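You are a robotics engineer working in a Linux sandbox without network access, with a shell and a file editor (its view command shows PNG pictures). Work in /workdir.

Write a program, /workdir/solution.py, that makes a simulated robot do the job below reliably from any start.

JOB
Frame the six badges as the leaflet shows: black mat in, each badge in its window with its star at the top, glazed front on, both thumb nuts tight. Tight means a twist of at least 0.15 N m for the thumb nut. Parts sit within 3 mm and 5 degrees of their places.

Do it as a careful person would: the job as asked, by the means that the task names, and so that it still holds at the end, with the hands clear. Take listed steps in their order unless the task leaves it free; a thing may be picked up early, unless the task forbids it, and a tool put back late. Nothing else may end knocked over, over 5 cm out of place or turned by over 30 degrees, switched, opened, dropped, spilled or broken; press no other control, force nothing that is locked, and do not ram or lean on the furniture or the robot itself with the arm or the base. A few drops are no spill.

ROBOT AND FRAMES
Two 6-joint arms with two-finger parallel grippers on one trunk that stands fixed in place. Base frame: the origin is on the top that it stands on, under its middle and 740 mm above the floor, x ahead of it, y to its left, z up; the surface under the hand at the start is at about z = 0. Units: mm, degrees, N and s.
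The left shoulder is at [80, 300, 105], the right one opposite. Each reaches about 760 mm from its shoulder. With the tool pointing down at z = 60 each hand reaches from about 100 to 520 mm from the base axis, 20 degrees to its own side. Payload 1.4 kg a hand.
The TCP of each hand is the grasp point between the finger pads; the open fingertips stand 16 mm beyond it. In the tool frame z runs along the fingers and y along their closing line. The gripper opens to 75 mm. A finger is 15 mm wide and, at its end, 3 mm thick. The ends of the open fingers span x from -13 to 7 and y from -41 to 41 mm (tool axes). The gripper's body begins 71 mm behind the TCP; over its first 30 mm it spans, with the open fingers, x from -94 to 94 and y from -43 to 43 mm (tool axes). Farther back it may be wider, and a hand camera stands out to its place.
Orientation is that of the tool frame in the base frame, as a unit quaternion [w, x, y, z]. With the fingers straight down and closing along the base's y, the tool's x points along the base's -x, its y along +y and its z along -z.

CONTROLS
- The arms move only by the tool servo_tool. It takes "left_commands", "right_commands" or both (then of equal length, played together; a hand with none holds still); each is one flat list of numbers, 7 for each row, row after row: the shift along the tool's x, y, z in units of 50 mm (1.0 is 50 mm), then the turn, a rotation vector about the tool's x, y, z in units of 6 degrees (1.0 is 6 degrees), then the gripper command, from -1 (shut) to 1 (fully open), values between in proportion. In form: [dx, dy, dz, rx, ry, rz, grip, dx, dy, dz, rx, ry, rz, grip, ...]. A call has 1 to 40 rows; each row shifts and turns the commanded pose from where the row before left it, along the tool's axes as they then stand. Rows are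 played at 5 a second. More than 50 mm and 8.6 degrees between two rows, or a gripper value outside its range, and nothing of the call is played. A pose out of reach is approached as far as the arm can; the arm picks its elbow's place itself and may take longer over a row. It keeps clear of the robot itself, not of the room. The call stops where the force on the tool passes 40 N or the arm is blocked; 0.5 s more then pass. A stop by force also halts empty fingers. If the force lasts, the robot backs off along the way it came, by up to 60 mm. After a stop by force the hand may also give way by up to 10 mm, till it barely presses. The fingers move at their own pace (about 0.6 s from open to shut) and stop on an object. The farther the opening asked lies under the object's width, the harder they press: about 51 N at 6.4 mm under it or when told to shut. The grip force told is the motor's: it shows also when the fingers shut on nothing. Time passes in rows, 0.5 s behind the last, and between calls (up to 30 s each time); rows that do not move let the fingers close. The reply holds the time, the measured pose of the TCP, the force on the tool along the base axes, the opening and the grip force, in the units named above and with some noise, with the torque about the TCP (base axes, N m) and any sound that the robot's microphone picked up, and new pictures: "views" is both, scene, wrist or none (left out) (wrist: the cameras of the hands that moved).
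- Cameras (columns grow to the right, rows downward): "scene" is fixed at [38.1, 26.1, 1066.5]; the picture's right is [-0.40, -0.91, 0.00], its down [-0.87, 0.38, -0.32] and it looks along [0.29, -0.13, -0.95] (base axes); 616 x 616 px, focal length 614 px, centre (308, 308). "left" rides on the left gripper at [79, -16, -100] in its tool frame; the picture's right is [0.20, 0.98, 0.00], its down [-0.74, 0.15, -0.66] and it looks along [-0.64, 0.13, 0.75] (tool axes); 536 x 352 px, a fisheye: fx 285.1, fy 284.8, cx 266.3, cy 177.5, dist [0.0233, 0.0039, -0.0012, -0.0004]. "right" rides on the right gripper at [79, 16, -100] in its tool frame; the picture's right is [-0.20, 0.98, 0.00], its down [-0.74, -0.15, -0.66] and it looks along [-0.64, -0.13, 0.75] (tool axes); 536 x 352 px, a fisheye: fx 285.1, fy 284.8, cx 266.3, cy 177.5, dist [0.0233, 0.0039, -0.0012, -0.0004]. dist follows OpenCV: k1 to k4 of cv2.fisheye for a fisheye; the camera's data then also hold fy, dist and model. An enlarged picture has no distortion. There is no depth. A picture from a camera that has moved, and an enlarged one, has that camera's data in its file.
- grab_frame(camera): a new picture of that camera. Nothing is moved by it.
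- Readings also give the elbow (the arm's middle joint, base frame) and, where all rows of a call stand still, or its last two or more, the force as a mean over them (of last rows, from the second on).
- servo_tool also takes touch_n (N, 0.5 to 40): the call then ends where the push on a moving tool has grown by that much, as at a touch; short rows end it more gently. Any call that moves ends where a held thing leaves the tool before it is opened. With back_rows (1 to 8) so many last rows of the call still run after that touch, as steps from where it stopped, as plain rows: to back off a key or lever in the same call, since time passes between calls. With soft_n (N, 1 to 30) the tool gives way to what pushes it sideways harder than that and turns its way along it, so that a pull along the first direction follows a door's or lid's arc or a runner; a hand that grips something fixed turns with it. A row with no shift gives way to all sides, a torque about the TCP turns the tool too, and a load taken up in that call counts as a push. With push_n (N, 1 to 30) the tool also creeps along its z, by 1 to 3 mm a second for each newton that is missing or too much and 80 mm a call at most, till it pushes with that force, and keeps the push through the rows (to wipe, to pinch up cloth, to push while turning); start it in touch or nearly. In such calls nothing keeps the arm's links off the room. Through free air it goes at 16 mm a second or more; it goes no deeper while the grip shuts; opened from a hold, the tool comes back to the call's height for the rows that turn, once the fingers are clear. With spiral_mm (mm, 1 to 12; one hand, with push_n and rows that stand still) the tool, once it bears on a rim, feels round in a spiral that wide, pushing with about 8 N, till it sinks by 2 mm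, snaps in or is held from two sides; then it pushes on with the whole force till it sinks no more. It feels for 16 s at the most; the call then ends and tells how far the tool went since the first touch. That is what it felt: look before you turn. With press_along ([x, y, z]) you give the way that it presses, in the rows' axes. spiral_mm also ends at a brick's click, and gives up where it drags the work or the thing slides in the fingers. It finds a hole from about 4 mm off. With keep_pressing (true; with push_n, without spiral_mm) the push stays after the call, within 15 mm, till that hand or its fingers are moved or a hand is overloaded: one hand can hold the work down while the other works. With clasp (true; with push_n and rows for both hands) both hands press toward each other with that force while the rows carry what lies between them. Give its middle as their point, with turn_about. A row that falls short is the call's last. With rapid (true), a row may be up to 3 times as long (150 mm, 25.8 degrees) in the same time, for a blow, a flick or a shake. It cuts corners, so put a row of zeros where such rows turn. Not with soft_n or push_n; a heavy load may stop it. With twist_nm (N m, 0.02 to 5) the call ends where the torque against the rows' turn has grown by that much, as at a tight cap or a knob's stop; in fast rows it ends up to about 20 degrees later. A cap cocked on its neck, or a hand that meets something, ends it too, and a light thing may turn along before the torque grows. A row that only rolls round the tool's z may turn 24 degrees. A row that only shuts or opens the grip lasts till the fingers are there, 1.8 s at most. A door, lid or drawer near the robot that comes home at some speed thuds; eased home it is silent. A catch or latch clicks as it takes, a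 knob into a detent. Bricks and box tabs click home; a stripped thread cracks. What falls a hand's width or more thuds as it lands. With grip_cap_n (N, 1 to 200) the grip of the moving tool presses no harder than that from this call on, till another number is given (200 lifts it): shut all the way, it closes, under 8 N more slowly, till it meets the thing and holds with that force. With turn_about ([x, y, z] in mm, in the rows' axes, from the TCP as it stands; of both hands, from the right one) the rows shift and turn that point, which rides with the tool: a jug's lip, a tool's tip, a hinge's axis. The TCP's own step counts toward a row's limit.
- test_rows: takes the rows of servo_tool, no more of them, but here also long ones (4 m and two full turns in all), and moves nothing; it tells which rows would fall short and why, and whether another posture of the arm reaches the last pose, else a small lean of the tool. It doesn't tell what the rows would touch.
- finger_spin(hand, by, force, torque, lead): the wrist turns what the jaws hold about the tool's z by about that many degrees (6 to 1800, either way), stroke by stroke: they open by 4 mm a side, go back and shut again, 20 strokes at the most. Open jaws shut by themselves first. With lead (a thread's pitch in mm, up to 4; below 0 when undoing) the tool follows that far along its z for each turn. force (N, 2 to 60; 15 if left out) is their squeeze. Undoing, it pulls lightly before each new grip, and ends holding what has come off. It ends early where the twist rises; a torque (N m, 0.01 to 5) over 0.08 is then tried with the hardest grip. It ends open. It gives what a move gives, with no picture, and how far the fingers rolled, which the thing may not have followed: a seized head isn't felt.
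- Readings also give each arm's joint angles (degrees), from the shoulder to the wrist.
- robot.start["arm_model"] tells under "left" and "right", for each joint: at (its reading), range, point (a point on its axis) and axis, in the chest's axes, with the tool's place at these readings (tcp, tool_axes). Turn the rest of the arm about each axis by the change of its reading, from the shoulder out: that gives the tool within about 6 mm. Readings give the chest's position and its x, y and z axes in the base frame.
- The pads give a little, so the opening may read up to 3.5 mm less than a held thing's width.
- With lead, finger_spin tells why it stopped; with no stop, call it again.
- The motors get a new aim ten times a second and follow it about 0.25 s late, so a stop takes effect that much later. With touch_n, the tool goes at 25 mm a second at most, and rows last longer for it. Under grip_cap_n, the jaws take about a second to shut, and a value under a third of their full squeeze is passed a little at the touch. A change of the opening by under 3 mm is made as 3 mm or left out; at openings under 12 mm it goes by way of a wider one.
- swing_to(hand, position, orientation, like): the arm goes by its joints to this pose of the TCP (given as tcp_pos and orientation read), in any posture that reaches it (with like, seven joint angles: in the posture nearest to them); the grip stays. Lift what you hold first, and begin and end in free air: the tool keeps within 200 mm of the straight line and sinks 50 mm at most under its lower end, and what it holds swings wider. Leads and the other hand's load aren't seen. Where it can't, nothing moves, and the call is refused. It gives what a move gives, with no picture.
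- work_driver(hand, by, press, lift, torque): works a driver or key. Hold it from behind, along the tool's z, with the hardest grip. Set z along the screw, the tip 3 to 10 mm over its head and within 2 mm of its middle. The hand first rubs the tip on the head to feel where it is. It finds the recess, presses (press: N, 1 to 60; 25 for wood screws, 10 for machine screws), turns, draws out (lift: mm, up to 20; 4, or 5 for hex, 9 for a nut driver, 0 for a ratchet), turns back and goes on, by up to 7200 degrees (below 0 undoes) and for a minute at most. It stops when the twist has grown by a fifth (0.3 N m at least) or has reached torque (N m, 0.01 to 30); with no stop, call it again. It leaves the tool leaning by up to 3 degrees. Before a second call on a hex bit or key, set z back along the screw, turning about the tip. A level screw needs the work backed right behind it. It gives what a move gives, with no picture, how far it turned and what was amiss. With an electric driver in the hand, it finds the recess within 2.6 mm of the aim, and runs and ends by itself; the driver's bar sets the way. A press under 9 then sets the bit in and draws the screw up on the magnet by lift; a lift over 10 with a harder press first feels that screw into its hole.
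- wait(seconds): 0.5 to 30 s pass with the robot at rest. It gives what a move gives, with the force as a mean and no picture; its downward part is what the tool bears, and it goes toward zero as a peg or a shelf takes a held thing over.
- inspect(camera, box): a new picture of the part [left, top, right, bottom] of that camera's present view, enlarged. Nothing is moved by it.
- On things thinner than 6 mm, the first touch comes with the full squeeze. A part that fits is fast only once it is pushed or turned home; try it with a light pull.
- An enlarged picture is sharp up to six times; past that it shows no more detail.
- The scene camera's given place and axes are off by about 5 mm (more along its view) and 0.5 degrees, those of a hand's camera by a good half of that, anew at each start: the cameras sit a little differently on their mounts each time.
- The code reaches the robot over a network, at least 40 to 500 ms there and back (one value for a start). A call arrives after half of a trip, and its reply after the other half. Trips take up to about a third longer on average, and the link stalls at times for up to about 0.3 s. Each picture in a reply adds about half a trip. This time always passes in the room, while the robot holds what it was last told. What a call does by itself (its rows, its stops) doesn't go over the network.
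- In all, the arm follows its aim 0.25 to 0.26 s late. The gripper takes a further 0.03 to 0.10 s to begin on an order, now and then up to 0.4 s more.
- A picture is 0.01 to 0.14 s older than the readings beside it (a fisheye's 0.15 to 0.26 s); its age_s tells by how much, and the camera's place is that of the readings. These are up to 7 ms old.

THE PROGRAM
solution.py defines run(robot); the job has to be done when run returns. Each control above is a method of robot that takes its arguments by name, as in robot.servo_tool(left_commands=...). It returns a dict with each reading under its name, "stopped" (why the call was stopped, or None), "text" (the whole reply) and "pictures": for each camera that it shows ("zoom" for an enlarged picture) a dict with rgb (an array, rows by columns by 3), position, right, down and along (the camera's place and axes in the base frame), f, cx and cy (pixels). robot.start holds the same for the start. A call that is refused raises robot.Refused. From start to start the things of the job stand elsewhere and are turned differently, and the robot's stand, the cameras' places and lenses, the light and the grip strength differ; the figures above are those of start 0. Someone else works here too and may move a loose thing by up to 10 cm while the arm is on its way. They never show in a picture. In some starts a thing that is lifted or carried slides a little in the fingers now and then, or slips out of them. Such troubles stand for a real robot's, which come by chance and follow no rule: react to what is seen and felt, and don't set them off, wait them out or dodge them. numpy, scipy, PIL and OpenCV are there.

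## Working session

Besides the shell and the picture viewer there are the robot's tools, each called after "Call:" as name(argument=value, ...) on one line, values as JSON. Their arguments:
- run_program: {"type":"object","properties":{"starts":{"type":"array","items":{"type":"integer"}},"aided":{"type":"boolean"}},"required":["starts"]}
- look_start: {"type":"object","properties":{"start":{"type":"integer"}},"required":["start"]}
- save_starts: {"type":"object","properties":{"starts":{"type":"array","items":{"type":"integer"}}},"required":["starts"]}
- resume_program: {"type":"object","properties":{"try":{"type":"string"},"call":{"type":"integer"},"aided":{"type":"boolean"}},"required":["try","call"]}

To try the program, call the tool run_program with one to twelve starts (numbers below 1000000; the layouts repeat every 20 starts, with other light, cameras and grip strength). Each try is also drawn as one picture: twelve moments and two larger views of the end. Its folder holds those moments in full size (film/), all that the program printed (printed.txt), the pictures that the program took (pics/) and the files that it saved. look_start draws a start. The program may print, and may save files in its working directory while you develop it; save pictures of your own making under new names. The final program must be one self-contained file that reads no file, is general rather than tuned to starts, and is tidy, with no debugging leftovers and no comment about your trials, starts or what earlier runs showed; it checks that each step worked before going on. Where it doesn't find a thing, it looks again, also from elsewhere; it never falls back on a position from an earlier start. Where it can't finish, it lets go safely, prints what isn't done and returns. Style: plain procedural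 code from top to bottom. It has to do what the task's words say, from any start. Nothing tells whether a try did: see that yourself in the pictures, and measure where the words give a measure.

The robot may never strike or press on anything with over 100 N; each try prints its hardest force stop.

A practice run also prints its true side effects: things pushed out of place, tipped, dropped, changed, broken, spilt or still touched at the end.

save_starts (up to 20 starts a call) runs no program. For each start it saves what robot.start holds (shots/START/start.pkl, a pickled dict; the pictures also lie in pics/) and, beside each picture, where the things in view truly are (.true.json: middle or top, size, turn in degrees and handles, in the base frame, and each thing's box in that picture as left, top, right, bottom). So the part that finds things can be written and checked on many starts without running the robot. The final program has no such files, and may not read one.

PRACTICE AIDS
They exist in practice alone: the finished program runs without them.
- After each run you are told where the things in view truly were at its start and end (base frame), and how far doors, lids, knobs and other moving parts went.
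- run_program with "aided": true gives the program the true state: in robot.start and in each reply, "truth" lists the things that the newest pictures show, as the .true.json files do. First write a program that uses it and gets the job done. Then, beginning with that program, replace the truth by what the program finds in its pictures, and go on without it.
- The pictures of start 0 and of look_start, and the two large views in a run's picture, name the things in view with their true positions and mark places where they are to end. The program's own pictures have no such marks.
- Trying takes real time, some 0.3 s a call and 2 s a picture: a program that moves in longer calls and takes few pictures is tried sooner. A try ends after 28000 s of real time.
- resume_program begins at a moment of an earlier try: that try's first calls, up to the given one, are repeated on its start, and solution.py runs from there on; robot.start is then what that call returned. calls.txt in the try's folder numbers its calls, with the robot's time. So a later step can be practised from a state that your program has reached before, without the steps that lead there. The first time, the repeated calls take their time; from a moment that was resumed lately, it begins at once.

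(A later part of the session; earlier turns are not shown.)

Call:
run_program(starts=[189,201,202,204,206,207,208,209,210,211,212,213])

```text
start 189: the program ran to its end; ended at 1293 s after 543 calls; force stops 0; side effects: none; picture: runs/051_start189/film.png
truly, at the start (base frame, mm): window mat middle [459.0, -102.0, 21.0], turned -90.0 degrees; glazed front middle [439.0, 418.0, 27.0], turned -90.0 degrees; red souvenir badge middle [275.0, -102.0, 20.0], turned -55.0 degrees; yellow souvenir badge middle [345.0, -172.0, 20.0], turned -140.0 degrees; green souvenir badge middle [275.0, -32.0, 20.0], turned -70.0 degrees; blue souvenir badge middle [345.0, -32.0, 20.0], turned -115.0 degrees; purple souvenir badge middle [275.0, -172.0, 20.0], turned -30.0 degrees; orange souvenir badge middle [345.0, -102.0, 20.0], turned -130.0 degrees; thumb nut middle [292.0, 375.0, 16.0], turned -90.0 degrees; thumb nut middle [292.0, 455.0, 16.0], turned -90.0 degrees; badge frame work board middle [387.0, 160.0, 10.0], turned -90.0 degrees; shadow box middle [342.0, 160.0, 30.0], turned -90.0 degrees; badge frame leaflet middle [642.0, 160.0, 133.0], turned -90.0 degrees
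truly, at the end (base frame, mm): window mat middle [342.0, 159.0, 17.0], turned -91.0 degrees; glazed front middle [343.0, 159.0, 34.0], turned -91.0 degrees; red souvenir badge middle [373.0, 220.0, 19.0], turned -91.0 degrees; yellow souvenir badge middle [372.0, 159.0, 19.0], turned -92.0 degrees; green souvenir badge middle [372.0, 98.0, 19.0], turned -92.0 degrees; blue souvenir badge middle [312.0, 221.0, 19.0], turned -90.0 degrees; purple souvenir badge middle [310.0, 159.0, 19.0], turned -91.0 degrees; orange souvenir badge middle [310.0, 99.0, 19.0], turned -91.0 degrees; thumb nut middle [343.0, 264.0, 49.0], turned -12.0 degrees; thumb nut middle [341.0, 54.0, 49.0], turned -76.0 degrees; shadow box middle [342.0, 159.0, 30.0], turned -91.0 degrees; badge frame work board middle [387.0, 160.0, 10.0], turned -90.0 degrees; badge frame leaflet middle [642.0, 160.0, 133.0], turned -90.0 degrees
The badges are framed.

start 201: the program ran to its end; ended at 1184 s after 508 calls; force stops 0; side effects: none; picture: runs/051_start201/film.png
truly, at the start (base frame, mm): window mat middle [409.0, -252.0, 21.0], turned -90.0 degrees; glazed front middle [389.0, 268.0, 27.0], turned -90.0 degrees; red souvenir badge middle [225.0, -252.0, 20.0], turned -55.0 degrees; yellow souvenir badge middle [295.0, -322.0, 20.0], turned -140.0 degrees; green souvenir badge middle [225.0, -182.0, 20.0], turned -70.0 degrees; blue souvenir badge middle [295.0, -182.0, 20.0], turned -115.0 degrees; purple souvenir badge middle [225.0, -322.0, 20.0], turned -30.0 degrees; orange souvenir badge middle [295.0, -252.0, 20.0], turned -130.0 degrees; thumb nut middle [242.0, 225.0, 16.0], turned -90.0 degrees; thumb nut middle [242.0, 305.0, 16.0], turned -90.0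 degrees; badge frame work board middle [337.0, 10.0, 10.0], turned -90.0 degrees; shadow box middle [292.0, 10.0, 30.0], turned -90.0 degrees; badge frame leaflet middle [597.0, 37.0, 133.0], turned -91.0 degrees
truly, at the end (base frame, mm): window mat middle [292.0, 10.0, 17.0], turned -90.0 degrees; glazed front middle [293.0, 9.0, 34.0], turned -90.0 degrees; red souvenir badge middle [324.0, 71.0, 19.0], turned -91.0 degrees; yellow souvenir badge middle [323.0, 10.0, 19.0], turned -90.0 degrees; green souvenir badge middle [323.0, -51.0, 19.0], turned -91.0 degrees; blue souvenir badge middle [262.0, 71.0, 19.0], turned -91.0 degrees; purple souvenir badge middle [261.0, 10.0, 19.0], turned -91.0 degrees; orange souvenir badge middle [261.0, -51.0, 19.0], turned -91.0 degrees; thumb nut middle [291.0, -96.0, 49.0], turned -38.0 degrees; thumb nut middle [293.0, 114.0, 49.0], turned -38.0 degrees; shadow box middle [292.0, 9.0, 30.0], turned -91.0 degrees; badge frame work board middle [337.0, 10.0, 10.0], turned -90.0 degrees
The badges are framed.

start 202: the program ran to its end; ended at 1199 s after 539 calls; force stops 0; side effects: none; picture: runs/051_start202/film.png
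truly, at the start (base frame, mm): window mat middle [459.0, -202.0, 21.0], turned -90.0 degrees; glazed front middle [439.0, 318.0, 27.0], turned -90.0 degrees; red souvenir badge middle [275.0, -202.0, 20.0], turned -55.0 degrees; yellow souvenir badge middle [345.0, -272.0, 20.0], turned -140.0 degrees; green souvenir badge middle [275.0, -132.0, 20.0], turned -70.0 degrees; blue souvenir badge middle [345.0, -132.0, 20.0], turned -115.0 degrees; purple souvenir badge middle [275.0, -272.0, 20.0], turned -30.0 degrees; orange souvenir badge middle [345.0, -202.0, 20.0], turned -130.0 degrees; thumb nut middle [292.0, 275.0, 16.0], turned -90.0 degrees; thumb nut middle [292.0, 355.0, 16.0], turned -90.0 degrees; badge frame work board middle [387.0, 60.0, 10.0], turned -90.0 degrees; shadow box middle [342.0, 60.0, 30.0], turned -90.0 degrees; badge frame leaflet middle [649.0, 7.0, 133.0], turned -90.0 degrees
truly, at the end (base frame, mm): window mat middle [342.0, 59.0, 17.0], turned -91.0 degrees; glazed front middle [342.0, 59.0, 34.0], turned -91.0 degrees; red souvenir badge middle [373.0, 120.0, 19.0], turned -91.0 degrees; yellow souvenir badge middle [373.0, 59.0, 19.0], turned -91.0 degrees; green souvenir badge middle [372.0, -2.0, 19.0], turned -91.0 degrees; blue souvenir badge middle [311.0, 120.0, 19.0], turned -91.0 degrees; purple souvenir badge middle [310.0, 59.0, 19.0], turned -91.0 degrees; orange souvenir badge middle [309.0, -1.0, 19.0], turned -91.0 degrees; thumb nut middle [343.0, 165.0, 49.0], turned -13.0 degrees; thumb nut middle [341.0, -45.0, 49.0], turned -66.0 degrees; shadow box middle [342.0, 60.0, 30.0], turned -91.0 degrees; badge frame work board middle [387.0, 60.0, 10.0], turned -90.0 degrees
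The badges are framed.

start 204: the program ran to its end; ended at 1356 s after 528 calls; force stops 0; side effects: none; picture: runs/051_start204/film.png
truly, at the start (base frame, mm): window mat middle [459.0, -202.0, 21.0], turned -90.0 degrees; glazed front middle [439.0, 318.0, 27.0], turned -90.0 degrees; red souvenir badge middle [275.0, -202.0, 20.0], turned -55.0 degrees; yellow souvenir badge middle [345.0, -272.0, 20.0], turned -140.0 degrees; green souvenir badge middle [275.0, -132.0, 20.0], turned -70.0 degrees; blue souvenir badge middle [345.0, -132.0, 20.0], turned -115.0 degrees; purple souvenir badge middle [275.0, -272.0, 20.0], turned -30.0 degrees; orange souvenir badge middle [345.0, -202.0, 20.0], turned -130.0 degrees; thumb nut middle [292.0, 275.0, 16.0], turned -90.0 degrees; thumb nut middle [292.0, 355.0, 16.0], turned -90.0 degrees; badge frame work board middle [387.0, 60.0, 10.0], turned -90.0 degrees; shadow box middle [342.0, 60.0, 30.0], turned -90.0 degrees; badge frame leaflet middle [642.0, 28.0, 133.0], turned -90.0 degrees
truly, at the end (base frame, mm): window mat middle [342.0, 59.0, 17.0], turned -91.0 degrees; glazed front middle [342.0, 59.0, 34.0], turned -91.0 degrees; red souvenir badge middle [374.0, 120.0, 19.0], turned -91.0 degrees; yellow souvenir badge middle [372.0, 59.0, 19.0], turned -91.0 degrees; green souvenir badge middle [372.0, -2.0, 19.0], turned -92.0 degrees; blue souvenir badge middle [312.0, 121.0, 19.0], turned -90.0 degrees; purple souvenir badge middle [311.0, 60.0, 19.0], turned -91.0 degrees; orange souvenir badge middle [310.0, -1.0, 19.0], turned -91.0 degrees; thumb nut middle [340.0, -45.0, 49.0], turned -30.0 degrees; thumb nut middle [343.0, 165.0, 49.0], turned -35.0 degrees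; shadow box middle [342.0, 60.0, 30.0], turned -91.0 degrees; badge frame work board middle [387.0, 59.0, 10.0], turned -90.0 degrees
The badges are framed.

start 206: the program ran to its end; ended at 1581 s after 632 calls; force stops 0; side effects: none; picture: runs/051_start206/film.png
truly, at the start (base frame, mm): window mat middle [459.0, -252.0, 21.0], turned -90.0 degrees; glazed front middle [439.0, 268.0, 27.0], turned -90.0 degrees; red souvenir badge middle [275.0, -252.0, 20.0], turned -55.0 degrees; yellow souvenir badge middle [345.0, -322.0, 20.0], turned -140.0 degrees; green souvenir badge middle [275.0, -182.0, 20.0], turned -70.0 degrees; blue souvenir badge middle [345.0, -182.0, 20.0], turned -115.0 degrees; purple souvenir badge middle [275.0, -322.0, 20.0], turned -30.0 degrees; orange souvenir badge middle [345.0, -252.0, 20.0], turned -130.0 degrees; thumb nut middle [292.0, 225.0, 16.0], turned -90.0 degrees; thumb nut middle [292.0, 305.0, 16.0], turned -90.0 degrees; badge frame work board middle [387.0, 10.0, 10.0], turned -90.0 degrees; shadow box middle [342.0, 10.0, 30.0], turned -90.0 degrees; badge frame leaflet middle [642.0, 10.0, 133.0], turned -90.0 degrees
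truly, at the end (base frame, mm): window mat middle [343.0, 8.0, 17.0], turned -90.0 degrees; glazed front middle [344.0, 8.0, 34.0], turned -90.0 degrees; red souvenir badge middle [374.0, 70.0, 19.0], turned -89.0 degrees; yellow souvenir badge middle [374.0, 9.0, 19.0], turned -90.0 degrees; green souvenir badge middle [373.0, -52.0, 19.0], turned -90.0 degrees; blue souvenir badge middle [312.0, 70.0, 19.0], turned -90.0 degrees; purple souvenir badge middle [312.0, 9.0, 19.0], turned -90.0 degrees; orange souvenir badge middle [312.0, -52.0, 19.0], turned -90.0 degrees; thumb nut middle [343.0, -96.0, 49.0], turned -64.0 degrees; thumb nut middle [343.0, 114.0, 49.0], turned -32.0 degrees; shadow box middle [343.0, 9.0, 30.0], turned -90.0 degrees; badge frame work board middle [387.0, 10.0, 10.0], turned -90.0 degrees
Trouble: these badges do not show upright: purple.
Trouble: these badges do not show upright: purple.
Trouble: these badges do not show upright: purple.
Trouble: these badges do not show upright: purple.
Trouble: these badges do not show upright: purple.
Trouble: these badges do not show upright: purple.
Trouble: these badges do not show upright: purple.
Trouble: these badges do not show upright: purple.
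Not done: the last check.

start 207: the program ran to its end; ended at 1228 s after 530 calls; force stops 0; side effects: none; picture: runs/051_start207/film.png
truly, at the start (base frame, mm): window mat middle [409.0, -202.0, 21.0], turned -90.0 degrees; glazed front middle [389.0, 318.0, 27.0], turned -90.0 degrees; red souvenir badge middle [225.0, -202.0, 20.0], turned -55.0 degrees; yellow souvenir badge middle [295.0, -272.0, 20.0], turned -140.0 degrees; green souvenir badge middle [225.0, -132.0, 20.0], turned -70.0 degrees; blue souvenir badge middle [295.0, -132.0, 20.0], turned -115.0 degrees; purple souvenir badge middle [225.0, -272.0, 20.0], turned -30.0 degrees; orange souvenir badge middle [295.0, -202.0, 20.0], turned -130.0 degrees; thumb nut middle [242.0, 275.0, 16.0], turned -90.0 degrees; thumb nut middle [242.0, 355.0, 16.0], turned -90.0 degrees; badge frame work board middle [337.0, 60.0, 10.0], turned -90.0 degrees; shadow box middle [292.0, 60.0, 30.0], turned -90.0 degrees; badge frame leaflet middle [592.0, 60.0, 133.0], turned -90.0 degrees
truly, at the end (base frame, mm): window mat middle [293.0, 59.0, 17.0], turned -90.0 degrees; glazed front middle [293.0, 59.0, 34.0], turned -90.0 degrees; red souvenir badge middle [325.0, 120.0, 19.0], turned -91.0 degrees; yellow souvenir badge middle [324.0, 59.0, 19.0], turned -91.0 degrees; green souvenir badge middle [323.0, -2.0, 19.0], turned -90.0 degrees; blue souvenir badge middle [263.0, 121.0, 19.0], turned -91.0 degrees; purple souvenir badge middle [261.0, 60.0, 19.0], turned -91.0 degrees; orange souvenir badge middle [262.0, -1.0, 19.0], turned -92.0 degrees; thumb nut middle [291.0, -46.0, 49.0], turned -39.0 degrees; thumb nut middle [293.0, 164.0, 49.0], turned -39.0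 degrees; shadow box middle [292.0, 59.0, 30.0], turned -91.0 degrees; badge frame work board middle [337.0, 60.0, 10.0], turned -90.0 degrees
Trouble: these badges do not show upright: purple.
The badges are framed.

start 208: the program ran to its end; ended at 1383 s after 642 calls; force stops 0; side effects: none; picture: runs/051_start208/film.png
truly, at the start (base frame, mm): window mat middle [459.0, -202.0, 21.0], turned -90.0 degrees; glazed front middle [439.0, 318.0, 27.0], turned -90.0 degrees; red souvenir badge middle [275.0, -202.0, 20.0], turned -55.0 degrees; yellow souvenir badge middle [345.0, -272.0, 20.0], turned -140.0 degrees; green souvenir badge middle [275.0, -132.0, 20.0], turned -70.0 degrees; blue souvenir badge middle [345.0, -132.0, 20.0], turned -115.0 degrees; purple souvenir badge middle [275.0, -272.0, 20.0], turned -30.0 degrees; orange souvenir badge middle [345.0, -202.0, 20.0], turned -130.0 degrees; thumb nut middle [292.0, 275.0, 16.0], turned -90.0 degrees; thumb nut middle [292.0, 355.0, 16.0], turned -90.0 degrees; badge frame work board middle [387.0, 60.0, 10.0], turned -90.0 degrees; shadow box middle [342.0, 60.0, 30.0], turned -90.0 degrees; badge frame leaflet middle [642.0, 60.0, 133.0], turned -90.0 degrees
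truly, at the end (base frame, mm): window mat middle [341.0, 59.0, 17.0], turned -91.0 degrees; glazed front middle [343.0, 59.0, 34.0], turned -91.0 degrees; red souvenir badge middle [373.0, 120.0, 19.0], turned -91.0 degrees; yellow souvenir badge middle [373.0, 58.0, 19.0], turned -92.0 degrees; green souvenir badge middle [371.0, -2.0, 19.0], turned -91.0 degrees; blue souvenir badge middle [311.0, 119.0, 19.0], turned -89.0 degrees; purple souvenir badge middle [310.0, 60.0, 19.0], turned -91.0 degrees; orange souvenir badge middle [310.0, -1.0, 19.0], turned -90.0 degrees; thumb nut middle [344.0, 165.0, 49.0], turned -17.0 degrees; thumb nut middle [341.0, -45.0, 49.0], turned -71.0 degrees; shadow box middle [342.0, 60.0, 30.0], turned -91.0 degrees; badge frame work board middle [387.0, 60.0, 10.0], turned -90.0 degrees; drying block middle [155.0, 802.0, 8.0], turned -90.0 degrees
Trouble: these badges do not show upright: purple.
Trouble: these badges do not show upright: purple.
Trouble: these badges do not show upright: purple.
Trouble: these badges do not show upright: purple.
Trouble: these badges do not show upright: purple.
Trouble: these badges do not show upright: purple.
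Trouble: these badges do not show upright: purple.
Trouble: these badges do not show upright: purple.
Not done: the last check.

start 209: the program ran to its end; ended at 1523 s after 678 calls; force stops 0; side effects: none; picture: runs/051_start209/film.png
truly, at the start (base frame, mm): window mat middle [459.0, -102.0, 21.0], turned -90.0 degrees; glazed front middle [439.0, 418.0, 27.0], turned -90.0 degrees; red souvenir badge middle [275.0, -102.0, 20.0], turned -55.0 degrees; yellow souvenir badge middle [345.0, -172.0, 20.0], turned -140.0 degrees; green souvenir badge middle [275.0, -32.0, 20.0], turned -70.0 degrees; blue souvenir badge middle [345.0, -32.0, 20.0], turned -115.0 degrees; purple souvenir badge middle [275.0, -172.0, 20.0], turned -30.0 degrees; orange souvenir badge middle [345.0, -102.0, 20.0], turned -130.0 degrees; thumb nut middle [292.0, 375.0, 16.0], turned -90.0 degrees; thumb nut middle [292.0, 455.0, 16.0], turned -90.0 degrees; badge frame work board middle [387.0, 160.0, 10.0], turned -90.0 degrees; shadow box middle [342.0, 160.0, 30.0], turned -90.0 degrees; badge frame leaflet middle [642.0, 160.0, 133.0], turned -90.0 degrees
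truly, at the end (base frame, mm): window mat middle [342.0, 160.0, 17.0], turned -91.0 degrees; glazed front middle [342.0, 160.0, 34.0], turned -91.0 degrees; green souvenir badge middle [372.0, 99.0, 19.0], turned -91.0 degrees; blue souvenir badge middle [312.0, 221.0, 19.0], turned -91.0 degrees; thumb nut middle [340.0, 55.0, 49.0], turned -93.0 degrees; thumb nut middle [343.0, 265.0, 49.0], turned 25.0 degrees; shadow box middle [342.0, 160.0, 30.0], turned -91.0 degrees; badge frame work board middle [387.0, 160.0, 10.0], turned -90.0 degrees
Trouble: the left nut is not on its stud.
The badges are framed.

start 210: the program ran to its end; ended at 1549 s after 716 calls; force stops 0; side effects: none; picture: runs/051_start210/film.png
truly, at the start (base frame, mm): window mat middle [459.0, -252.0, 21.0], turned -90.0 degrees; glazed front middle [439.0, 268.0, 27.0], turned -90.0 degrees; red souvenir badge middle [275.0, -252.0, 20.0], turned -55.0 degrees; yellow souvenir badge middle [345.0, -322.0, 20.0], turned -140.0 degrees; green souvenir badge middle [275.0, -182.0, 20.0], turned -70.0 degrees; blue souvenir badge middle [345.0, -182.0, 20.0], turned -115.0 degrees; purple souvenir badge middle [275.0, -322.0, 20.0], turned -30.0 degrees; orange souvenir badge middle [345.0, -252.0, 20.0], turned -130.0 degrees; thumb nut middle [292.0, 225.0, 16.0], turned -90.0 degrees; thumb nut middle [292.0, 305.0, 16.0], turned -90.0 degrees; badge frame work board middle [387.0, 10.0, 10.0], turned -90.0 degrees; shadow box middle [342.0, 10.0, 30.0], turned -90.0 degrees; badge frame leaflet middle [642.0, 10.0, 133.0], turned -90.0 degrees
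truly, at the end (base frame, mm): window mat middle [343.0, 10.0, 17.0], turned -90.0 degrees; glazed front middle [343.0, 10.0, 34.0], turned -90.0 degrees; red souvenir badge middle [374.0, 70.0, 19.0], turned -91.0 degrees; yellow souvenir badge middle [374.0, 10.0, 19.0], turned -90.0 degrees; green souvenir badge middle [373.0, -51.0, 19.0], turned -91.0 degrees; blue souvenir badge middle [313.0, 71.0, 19.0], turned -90.0 degrees; purple souvenir badge middle [311.0, 10.0, 19.0], turned -90.0 degrees; orange souvenir badge middle [311.0, -50.0, 19.0], turned -91.0 degrees; thumb nut middle [343.0, -96.0, 49.0], turned -52.0 degrees; thumb nut middle [343.0, 114.0, 49.0], turned -74.0 degrees; shadow box middle [343.0, 9.0, 30.0], turned -90.0 degrees; badge frame work board middle [387.0, 10.0, 10.0], turned -90.0 degrees
Trouble: a move was stopped: stopped in row 1 (left hand): the held thing left the tool; the commanded pose is now the measured one.
Trouble: the left nut is not on its stud.
The badges are framed.

start 211: the program ran to its end; ended at 1297 s after 617 calls; force stops 0; side effects: none; picture: runs/051_start211/film.png
truly, at the start (base frame, mm): window mat middle [409.0, -202.0, 21.0], turned -90.0 degrees; glazed front middle [389.0, 318.0, 27.0], turned -90.0 degrees; red souvenir badge middle [225.0, -202.0, 20.0], turned -55.0 degrees; yellow souvenir badge middle [295.0, -272.0, 20.0], turned -140.0 degrees; green souvenir badge middle [225.0, -132.0, 20.0], turned -70.0 degrees; blue souvenir badge middle [295.0, -132.0, 20.0], turned -115.0 degrees; purple souvenir badge middle [225.0, -272.0, 20.0], turned -30.0 degrees; orange souvenir badge middle [295.0, -202.0, 20.0], turned -130.0 degrees; thumb nut middle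 [242.0, 275.0, 16.0], turned -90.0 degrees; thumb nut middle [242.0, 355.0, 16.0], turned -90.0 degrees; badge frame work board middle [337.0, 60.0, 10.0], turned -90.0 degrees; shadow box middle [292.0, 60.0, 30.0], turned -90.0 degrees; badge frame leaflet middle [592.0, 60.0, 133.0], turned -90.0 degrees
truly, at the end (base frame, mm): window mat middle [293.0, 59.0, 17.0], turned -91.0 degrees; glazed front middle [292.0, 58.0, 34.0], turned -91.0 degrees; red souvenir badge middle [325.0, 120.0, 19.0], turned -92.0 degrees; yellow souvenir badge middle [324.0, 60.0, 19.0], turned -91.0 degrees; green souvenir badge middle [323.0, -3.0, 19.0], turned -91.0 degrees; blue souvenir badge middle [263.0, 121.0, 19.0], turned -91.0 degrees; purple souvenir badge middle [262.0, 60.0, 19.0], turned -91.0 degrees; orange souvenir badge middle [261.0, -1.0, 19.0], turned -91.0 degrees; thumb nut middle [291.0, -46.0, 49.0], turned -31.0 degrees; thumb nut middle [293.0, 164.0, 49.0], turned -38.0 degrees; shadow box middle [292.0, 59.0, 30.0], turned -91.0 degrees; badge frame work board middle [337.0, 60.0, 10.0], turned -90.0 degrees
Trouble: these badges do not show upright: purple.
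Trouble: these badges do not show upright: purple.
Trouble: these badges do not show upright: purple.
Trouble: these badges do not show upright: purple.
Trouble: these badges do not show upright: purple.
Trouble: these badges do not show upright: purple.
Trouble: these badges do not show upright: purple.
Trouble: these badges do not show upright: purple.
Not done: the last check.

start 212: the program ran to its end; ended at 1198 s after 539 calls; force stops 0; side effects: none; picture: runs/051_start212/film.png
truly, at the start (base frame, mm): window mat middle [459.0, -202.0, 21.0], turned -90.0 degrees; glazed front middle [439.0, 318.0, 27.0], turned -90.0 degrees; red souvenir badge middle [275.0, -202.0, 20.0], turned -55.0 degrees; yellow souvenir badge middle [345.0, -272.0, 20.0], turned -140.0 degrees; green souvenir badge middle [275.0, -132.0, 20.0], turned -70.0 degrees; blue souvenir badge middle [345.0, -132.0, 20.0], turned -115.0 degrees; purple souvenir badge middle [275.0, -272.0, 20.0], turned -30.0 degrees; orange souvenir badge middle [345.0, -202.0, 20.0], turned -130.0 degrees; thumb nut middle [292.0, 275.0, 16.0], turned -90.0 degrees; thumb nut middle [292.0, 355.0, 16.0], turned -90.0 degrees; badge frame work board middle [387.0, 60.0, 10.0], turned -90.0 degrees; shadow box middle [342.0, 60.0, 30.0], turned -90.0 degrees; badge frame leaflet middle [642.0, 60.0, 133.0], turned -90.0 degrees
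truly, at the end (base frame, mm): window mat middle [342.0, 60.0, 17.0], turned -91.0 degrees; glazed front middle [342.0, 59.0, 34.0], turned -91.0 degrees; red souvenir badge middle [374.0, 121.0, 19.0], turned -90.0 degrees; yellow souvenir badge middle [372.0, 60.0, 19.0], turned -91.0 degrees; green souvenir badge middle [372.0, -1.0, 19.0], turned -91.0 degrees; blue souvenir badge middle [312.0, 122.0, 19.0], turned -91.0 degrees; purple souvenir badge middle [310.0, 61.0, 19.0], turned -90.0 degrees; orange souvenir badge middle [310.0, 0.0, 19.0], turned -91.0 degrees; thumb nut middle [341.0, -45.0, 49.0], turned -30.0 degrees; thumb nut middle [344.0, 165.0, 49.0], turned -34.0 degrees; shadow box middle [342.0, 60.0, 30.0], turned -91.0 degrees; badge frame work board middle [387.0, 60.0, 10.0], turned -90.0 degrees
The badges are framed.

start 213: the program ran to its end; ended at 1598 s after 667 calls; force stops 0; side effects: none; picture: runs/051_start213/film.png
truly, at the start (base frame, mm): window mat middle [409.0, -202.0, 21.0], turned -90.0 degrees; glazed front middle [389.0, 318.0, 27.0], turned -90.0 degrees; red souvenir badge middle [225.0, -202.0, 20.0], turned -55.0 degrees; yellow souvenir badge middle [295.0, -272.0, 20.0], turned -140.0 degrees; green souvenir badge middle [225.0, -132.0, 20.0], turned -70.0 degrees; blue souvenir badge middle [295.0, -132.0, 20.0], turned -115.0 degrees; purple souvenir badge middle [225.0, -272.0, 20.0], turned -30.0 degrees; orange souvenir badge middle [295.0, -202.0, 20.0], turned -130.0 degrees; thumb nut middle [242.0, 275.0, 16.0], turned -90.0 degrees; thumb nut middle [242.0, 355.0, 16.0], turned -90.0 degrees; badge frame work board middle [337.0, 60.0, 10.0], turned -90.0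 degrees; shadow box middle [292.0, 60.0, 30.0], turned -90.0 degrees; badge frame leaflet middle [592.0, 60.0, 133.0], turned -90.0 degrees
truly, at the end (base frame, mm): window mat middle [292.0, 59.0, 17.0], turned -90.0 degrees; glazed front middle [292.0, 59.0, 34.0], turned -91.0 degrees; red souvenir badge middle [324.0, 119.0, 19.0], turned -90.0 degrees; yellow souvenir badge middle [323.0, 58.0, 19.0], turned -91.0 degrees; green souvenir badge middle [323.0, -3.0, 19.0], turned -93.0 degrees; blue souvenir badge middle [262.0, 120.0, 19.0], turned -89.0 degrees; purple souvenir badge middle [262.0, 59.0, 19.0], turned -90.0 degrees; orange souvenir badge middle [261.0, -2.0, 19.0], turned -91.0 degrees; thumb nut middle [293.0, 164.0, 49.0], turned -21.0 degrees; thumb nut middle [291.0, -46.0, 49.0], turned -68.0 degrees; shadow box middle [292.0, 59.0, 30.0], turned -91.0 degrees; badge frame work board middle [337.0, 60.0, 10.0], turned -90.0 degrees; badge frame leaflet middle [592.0, 60.0, 133.0], turned -90.0 degrees
Trouble: a move was stopped: stopped in row 6 (right hand): the held thing left the tool; the commanded pose is now the measured one.
Trouble: a move was stopped: stopped in row 17 (right hand): the held thing left the tool; the commanded pose is now the measured one.
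Trouble: the right hand cannot reach [250. -66. 235.].
Trouble: the right hand cannot reach [250. -66. 235.].
Trouble: these badges do not show upright: purple.
The badges are framed.
```

```bash
cd /workdir; ls; ls runs | tail -20; wc -l src/*.py
```

```text
__pycache__
dev
pics
runs
shots
solution.py
src
start0
tmp
050_start195
050_start196
050_start197
050_start198
050_start199
050_start200
050_start203
050_start205
051_start189
051_start201
051_start202
051_start204
051_start206
051_start207
051_start208
051_start209
051_start210
051_start211
051_start212
051_start213
  217 src/a_base.py
  159 src/b_motion.py
  360 src/c_vision.py
  279 src/d_find.py
  323 src/e_handle.py
  240 src/f_steps.py
   63 src/g_run.py
 1641 total
```

```bash
cd /workdir; cat src/g_run.py; grep -n "def last_look" -A75 src/f_steps.py
```

```text
# ---------------------------------------------------------------- the job

def get_ready():
    for hand in arms:
        park(hand)
        feel_friction(hand)
        park(hand)
    search("box")
    things["box"] = pose(np.r_[things["box"][:2, 3], BOX_TOP], (0, 0, yaw_of(things["box"])))
    for hand in arms:
        calibrate(hand)
    return True


def find_box_again(closed):
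    """Looks whether the box has been moved, and takes along what is noted as being on it."""
    before, name = things["box"], "front" if closed else "box"
    on_it = {other: inverse(before) @ frame for other, frame in things.items()
             if np.all(np.abs(carry(inverse(before), frame[:3, 3])[:2]) < FRAME_OUTER)}
    centre = things[name][:3, 3]
    if look_for(nearest_hand(centre), name, centre, 120):
        box = things[name] @ inverse(on_it[name])
        things.update({other: box @ frame for other, frame in on_it.items()})


def persist(step, *arguments):
    """Tries a step until it has worked, clearing up after each mishap."""
    for attempt in range(8):
        try:
            if attempt:
                free_hands()
            if attempt and step is not get_ready:
                find_box_again(step in (put_nut, last_look))
            if step(*arguments):
                return True
        except Exception as trouble:
            print(f"Trouble: {trouble}.")
    return False


def withdraw():
    """Lets go of anything still held and takes both hands clear of the work."""
    for action, arguments in 2 * [(free_hands, ()), (park, ("left",)), (park, ("right",))]:
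        try:
            if not all(arm["parked"] and not arm["held"] for arm in arms.values()):
                action(*arguments)
        except Exception as trouble:
            print(f"Trouble: {trouble}.")


def run(the_robot):
    global robot
    robot = the_robot
    for hand in SIDE:
        set_up_arm(hand)
    steps = [("measuring the arms", get_ready), ("the mat", put_mat),
             *((f"the {name} badge", put_badge, name) for name in WINDOWS),
             ("checking the badges", survey_badges), ("the glazed front", put_front),
             *((f"the {name}", put_nut, name) for name in STUDS), ("the last check", last_look)]
    while steps and persist(*steps[0][1:]):
        del steps[0]
    withdraw()
    print("Not done: " + ", ".join(step[0] for step in steps) + "." if steps else "The badges are framed.")
230:def last_look():
231-    """Looks through the glass, if need be from both sides, whether every badge still stands upright."""
232-    doubtful = list(WINDOWS)
233-    for hand in arms:
234-        track_display(look_from_above(hand))
235-        doubtful = [name for name in doubtful if not find_in_window(hand, name) or abs(misplacement(name)[5]) > 5]
236-        if not doubtful:
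237-            return True
238-    raise RuntimeError(f"these badges do not show upright: {', '.join(doubtful)}")
239-
240-
```

```bash
cd /workdir; cat src/f_steps.py
```

```text
# ---------------------------------------------------------------- the leaflet's steps

def place_of(name):
    """Where a part belongs."""
    x, y = {**WINDOWS, **STUDS}.get(name, (0, 0))
    bed = {"front": 0, "nut": THICKNESS["front"]}.get(kind_of(name), -BOX_DEPTH)
    return things["box"] @ pose((x, y, bed + THICKNESS[kind_of(name)]))


def misplacement(name):
    """How far a part is from its place, along that place's axes."""
    return difference(inverse(place_of(name)) @ things[name], np.eye(4))


def put_mat():
    hand = fetch("mat", place_of("mat"))
    for height in (HOVER["mat"] + 8, HOVER["mat"]):
        carry_over(hand, place_of("mat"), height)
        picture = look_over(hand, "box", things["box"])
        check_hold(hand, picture)
        track("box", picture)
    carry_over(hand, place_of("mat"), HOVER["mat"] - 2, 0.8)
    expect_free(sink(hand, (place_of("mat") @ inverse(arms[hand]["in hand"]))[2, 3] + 2))
    let_go(hand)
    travel(hand, raised(tool(hand), 40))
    picture = look_over(hand, "box", things["box"])
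    track("box", picture)
    cover(picture, things["box"], solids("box"))
    things["mat"] = place_of("mat")
    track("mat", picture, 4)
    error = misplacement("mat")
    return abs(error[2]) < 2.5 and np.abs(error[3:5]).max() < 1.5


def track_window(name, picture):
    """Measures the badge's window anew, and moves the box's pose along with it."""
    guess = raised(place_of(name), THICKNESS["mat"] - THICKNESS["badge"])
    frame, share = measure([picture], "window", guess, (4, 4, 2, 0.3, 0.3, 0.01), 5)
    if share < 0.6:
        raise RuntimeError(f"the window for the {name} badge does not show")
    things["box"] = moved(things["box"], difference(frame, guess)[:3])


def badge_is_in(name):
    """So near its window, a badge lies level only if it has dropped in."""
    error = misplacement(name)
    return np.linalg.norm(error[:3]) < 8 and np.linalg.norm(error[3:5]) < 2.3 and abs(error[5]) < 2.4


def put_badge(name):
    hand = fetch(name, place_of(name))
    carry_over(hand, place_of(name), HOVER["badge"])
    picture = look_over(hand, name, raised(place_of(name), 8), 14)
    check_hold(hand, picture)
    track_window(name, picture)
    for _ in range(3):
        if np.linalg.norm(carry_over(hand, place_of(name), 8, 0.7)[:2]) < 1.7:
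            break
    else:
        raise RuntimeError(f"the {name} badge could not be lined up with its window")
    expect_free(sink(hand, (place_of(name) @ inverse(arms[hand]["in hand"]))[2, 3] + 0.5))
    let_go(hand)
    things[name] = place_of(name)
    track(name, look_over(hand, name, things[name]), 5)
    return badge_is_in(name)


def look_from_above(hand="left"):
    """A picture of the box in which all six windows show between the fingers."""
    set_gap(hand, 75)
    travel(hand, hand_pose(carry(things["box"], (-8, 62 * SIDE[hand], 100)), yaw_of(things["box"]) - 90 * SIDE[hand]))
    return look_over(hand, "box", things["box"])


def find_in_window(hand, name):
    return spot(look_over(hand, name, place_of(name), 14), name, place_of(name)[:3, 3], 12, (4, 4, 3, 5, 5, 6))


def survey_badges():
    """Measures all badges against the box and sets anew any that has shifted."""
    track("box", look_from_above())
    for name in WINDOWS:
        if not find_in_window("left", name) or not badge_is_in(name):
            put_badge(name)
            return False
        seats[name] = inverse(things["box"]) @ things[name]
    return True


def track_display(picture):
    """Measures the box anew by the badges, which still show when the front hides its rails."""
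    frame, share = measure([picture], "display", things["box"], (4, 4, 3, 1, 1, 2), 5)
    if share < 0.5:
        raise RuntimeError("the badges do not show through the glass")
    things["box"] = frame


def watch_front(hand):
    """How far the held front is from its place."""
    picture = look_over(hand, "box", things["box"])
    check_hold(hand, picture)
    track_display(picture)
    return misplacement("front")


def front_is_on():
    """Looks from above whether the front lies flush on the box."""
    picture = look_from_above()
    frame, share = measure([picture], "front", place_of("front"), (4, 4, 4, 2, 2, 2), 5)
    if share < 0.65 or not has_right_inside(picture, "front", frame):
        return False
    things["front"] = frame
    cover(picture, frame, solids("front"))
    track_display(picture)
    error = misplacement("front")
    return np.abs(error[:3]).max() < 2.5 and np.abs(error[3:]).max() < 1.5


def put_front():
    if "front" in things and np.linalg.norm(misplacement("front")[:2]) < 15 and front_is_on():
        return True
    hand = fetch("front", place_of("front"))
    carry_over(hand, place_of("front"), HOVER["front"] + 4)
    watch_front(hand)
    for x, y in NUDGES:
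        carry_over(hand, place_of("front") @ pose((x, y, 0)), STUD_HEIGHT + 3.5, 0.6)
        tips = tool(hand)[2, 3] - watch_front(hand)[2] + STUD_HEIGHT
        expect_free(sink(hand, tips - 7, 1.5))
        error = watch_front(hand)
        if error[2] + STUD_Y * abs(np.radians(error[3])) < STUD_HEIGHT - 2.5:
            lower(hand, place_of("front"))
            let_go(hand)
            return front_is_on()
        expect_free(sink(hand, tips + 5))
    raise RuntimeError("the front does not go onto the studs")


def track_closed_box(hand):
    """Measures the box anew by the front that lies on it."""
    picture = look_over(hand, "front", place_of("front"), 4)
    frame, share = measure([picture], "front", place_of("front"), (4, 4, 3, 1, 1, 2), 5)
    if share < 0.65:
        raise RuntimeError("the box is not where it was")
    things["front"], things["box"] = frame, frame @ pose((0, 0, -THICKNESS["front"]))


def watch_nut(hand, name):
    """How far the held nut is from its seat on the stud of that name."""
    track_closed_box(hand)
    check_hold(hand, look_over(hand, "nut", tool(hand) @ arms[hand]["in hand"], 12))
    return difference(things["nut"], place_of(name))[:3]


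def stroke(hand):
    """Turns the gripped nut clockwise and opens. Gives the angle at which it was tight, or None."""
    start = tool(hand)
    turns = np.linspace(0, -STROKE_ROLL - roll_of(hand, start), 31)[1:]
    path = [solve_leaning(hand, moved(start, (0, 0, PITCH * turn / 360), (0, 0, turn))) for turn in turns]
    reply = follow(hand, path, twist_nm=TWIST)
    set_gap(hand, 44)
    if reply["stopped"] and "torque" in reply["stopped"]:
        return abs(wrapped(yaw_of(start) - yaw_of(tool(hand))))
    return expect_free(reply)


def find_stud(hand, name):
    """How far the stud, seen from under the held nut, stands from the middle of its hole in the front."""
    track_closed_box(hand)
    picture = look_over(hand, "nut", raised(tool(hand) @ arms[hand]["in hand"], -5), 14)
    check_hold(hand, picture)
    guess = things["box"] @ pose((*STUDS[name], STUD_HEIGHT))
    frame, share = fit([picture], "stud", guess, (2, 2, 0.05, 0.1, 0.1, 0.1), 2.5)
    if share < 0.6:
        raise RuntimeError(f"the stud for the {name} does not show")
    return difference(frame, guess)[:3]


def start_nut(name):
    """Lines a loose nut up just over the stud's tip and lets it settle on. Pushed on, it would jolt the badges."""
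    hand = fetch("nut", place_of(name))
    arm = arms[hand]
    carry_over(hand, turned_for(hand, place_of(name), inverse(arm["in hand"]), STROKE_ROLL), HOVER["nut"])
    offset = find_stud(hand, name)
    for attempt in range(8):
        goal = turned_for(hand, moved(place_of(name), offset), inverse(arm["in hand"]), STROKE_ROLL)
        carry_over(hand, goal, 11.3, 0.4)
        error = watch_nut(hand, name) - offset
        if np.linalg.norm(error[:2]) < 0.6 + 0.05 * attempt and error[2] < 12.3 + 0.1 * attempt:
            set_gap(hand, arm["gap"] + 3.1)  # barely open, the fingers guide the nut as it settles
            return let_go(hand)
    raise RuntimeError(f"the {name} could not be lined up with its stud")


def look_at_stud(hand, name):
    """Brings the open fingers over the stud, rolled back for a stroke. Notes the nut on it, if there is one."""
    if abs(arms[hand]["gap"] - 44) > 3:
        set_gap(hand, 44)
    grasp = hand_pose((0, 0, 12), 0)
    travel(hand, turned_for(hand, place_of(name), grasp, STROKE_ROLL) @ grasp)
    track_closed_box(hand)
    guess = raised(place_of(name), 3)
    frame, share = fit([look_over(hand, name, guess, 12)], "nut", guess, (1, 1, 4, 0.3, 0.3, 0.1), 4)
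    things.pop(name, None)
    if share > 0.45 and np.linalg.norm(difference(frame, guess)[:2]) < 3:
        things[name] = frame
        things.pop("nut", None)
    return name in things


def put_nut(name):
    """Runs a nut down its stud, until two strokes in a row end on the full twist."""
    hand, was_tight = nearest_hand(place_of(name)[:3, 3]), False
    if not look_at_stud(hand, name):
        start_nut(name)
    grasp = hand_pose((0, 0, -8), 0)
    for _ in range(16):
        if not look_at_stud(hand, name):
            raise RuntimeError(f"the {name} is not on its stud")
        settle(hand, turned_for(hand, things[name], grasp, STROKE_ROLL) @ grasp, 1.5, 3)
        set_gap(hand, 0, 40)
        if abs(arms[hand]["gap"] - GRIPS["nut"][1]) > 4:
            raise RuntimeError(f"the fingers missed the {name}")
        angle = stroke(hand)
        if was_tight and angle is not None and angle < 60:
            return misplacement(name)[2] < 2.5
        was_tight = angle is not None
    return False


def last_look():
    """Looks through the glass, if need be from both sides, whether every badge still stands upright."""
    doubtful = list(WINDOWS)
    for hand in arms:
        track_display(look_from_above(hand))
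        doubtful = [name for name in doubtful if not find_in_window(hand, name) or abs(misplacement(name)[5]) > 5]
        if not doubtful:
            return True
    raise RuntimeError(f"these badges do not show upright: {', '.join(doubtful)}")
```

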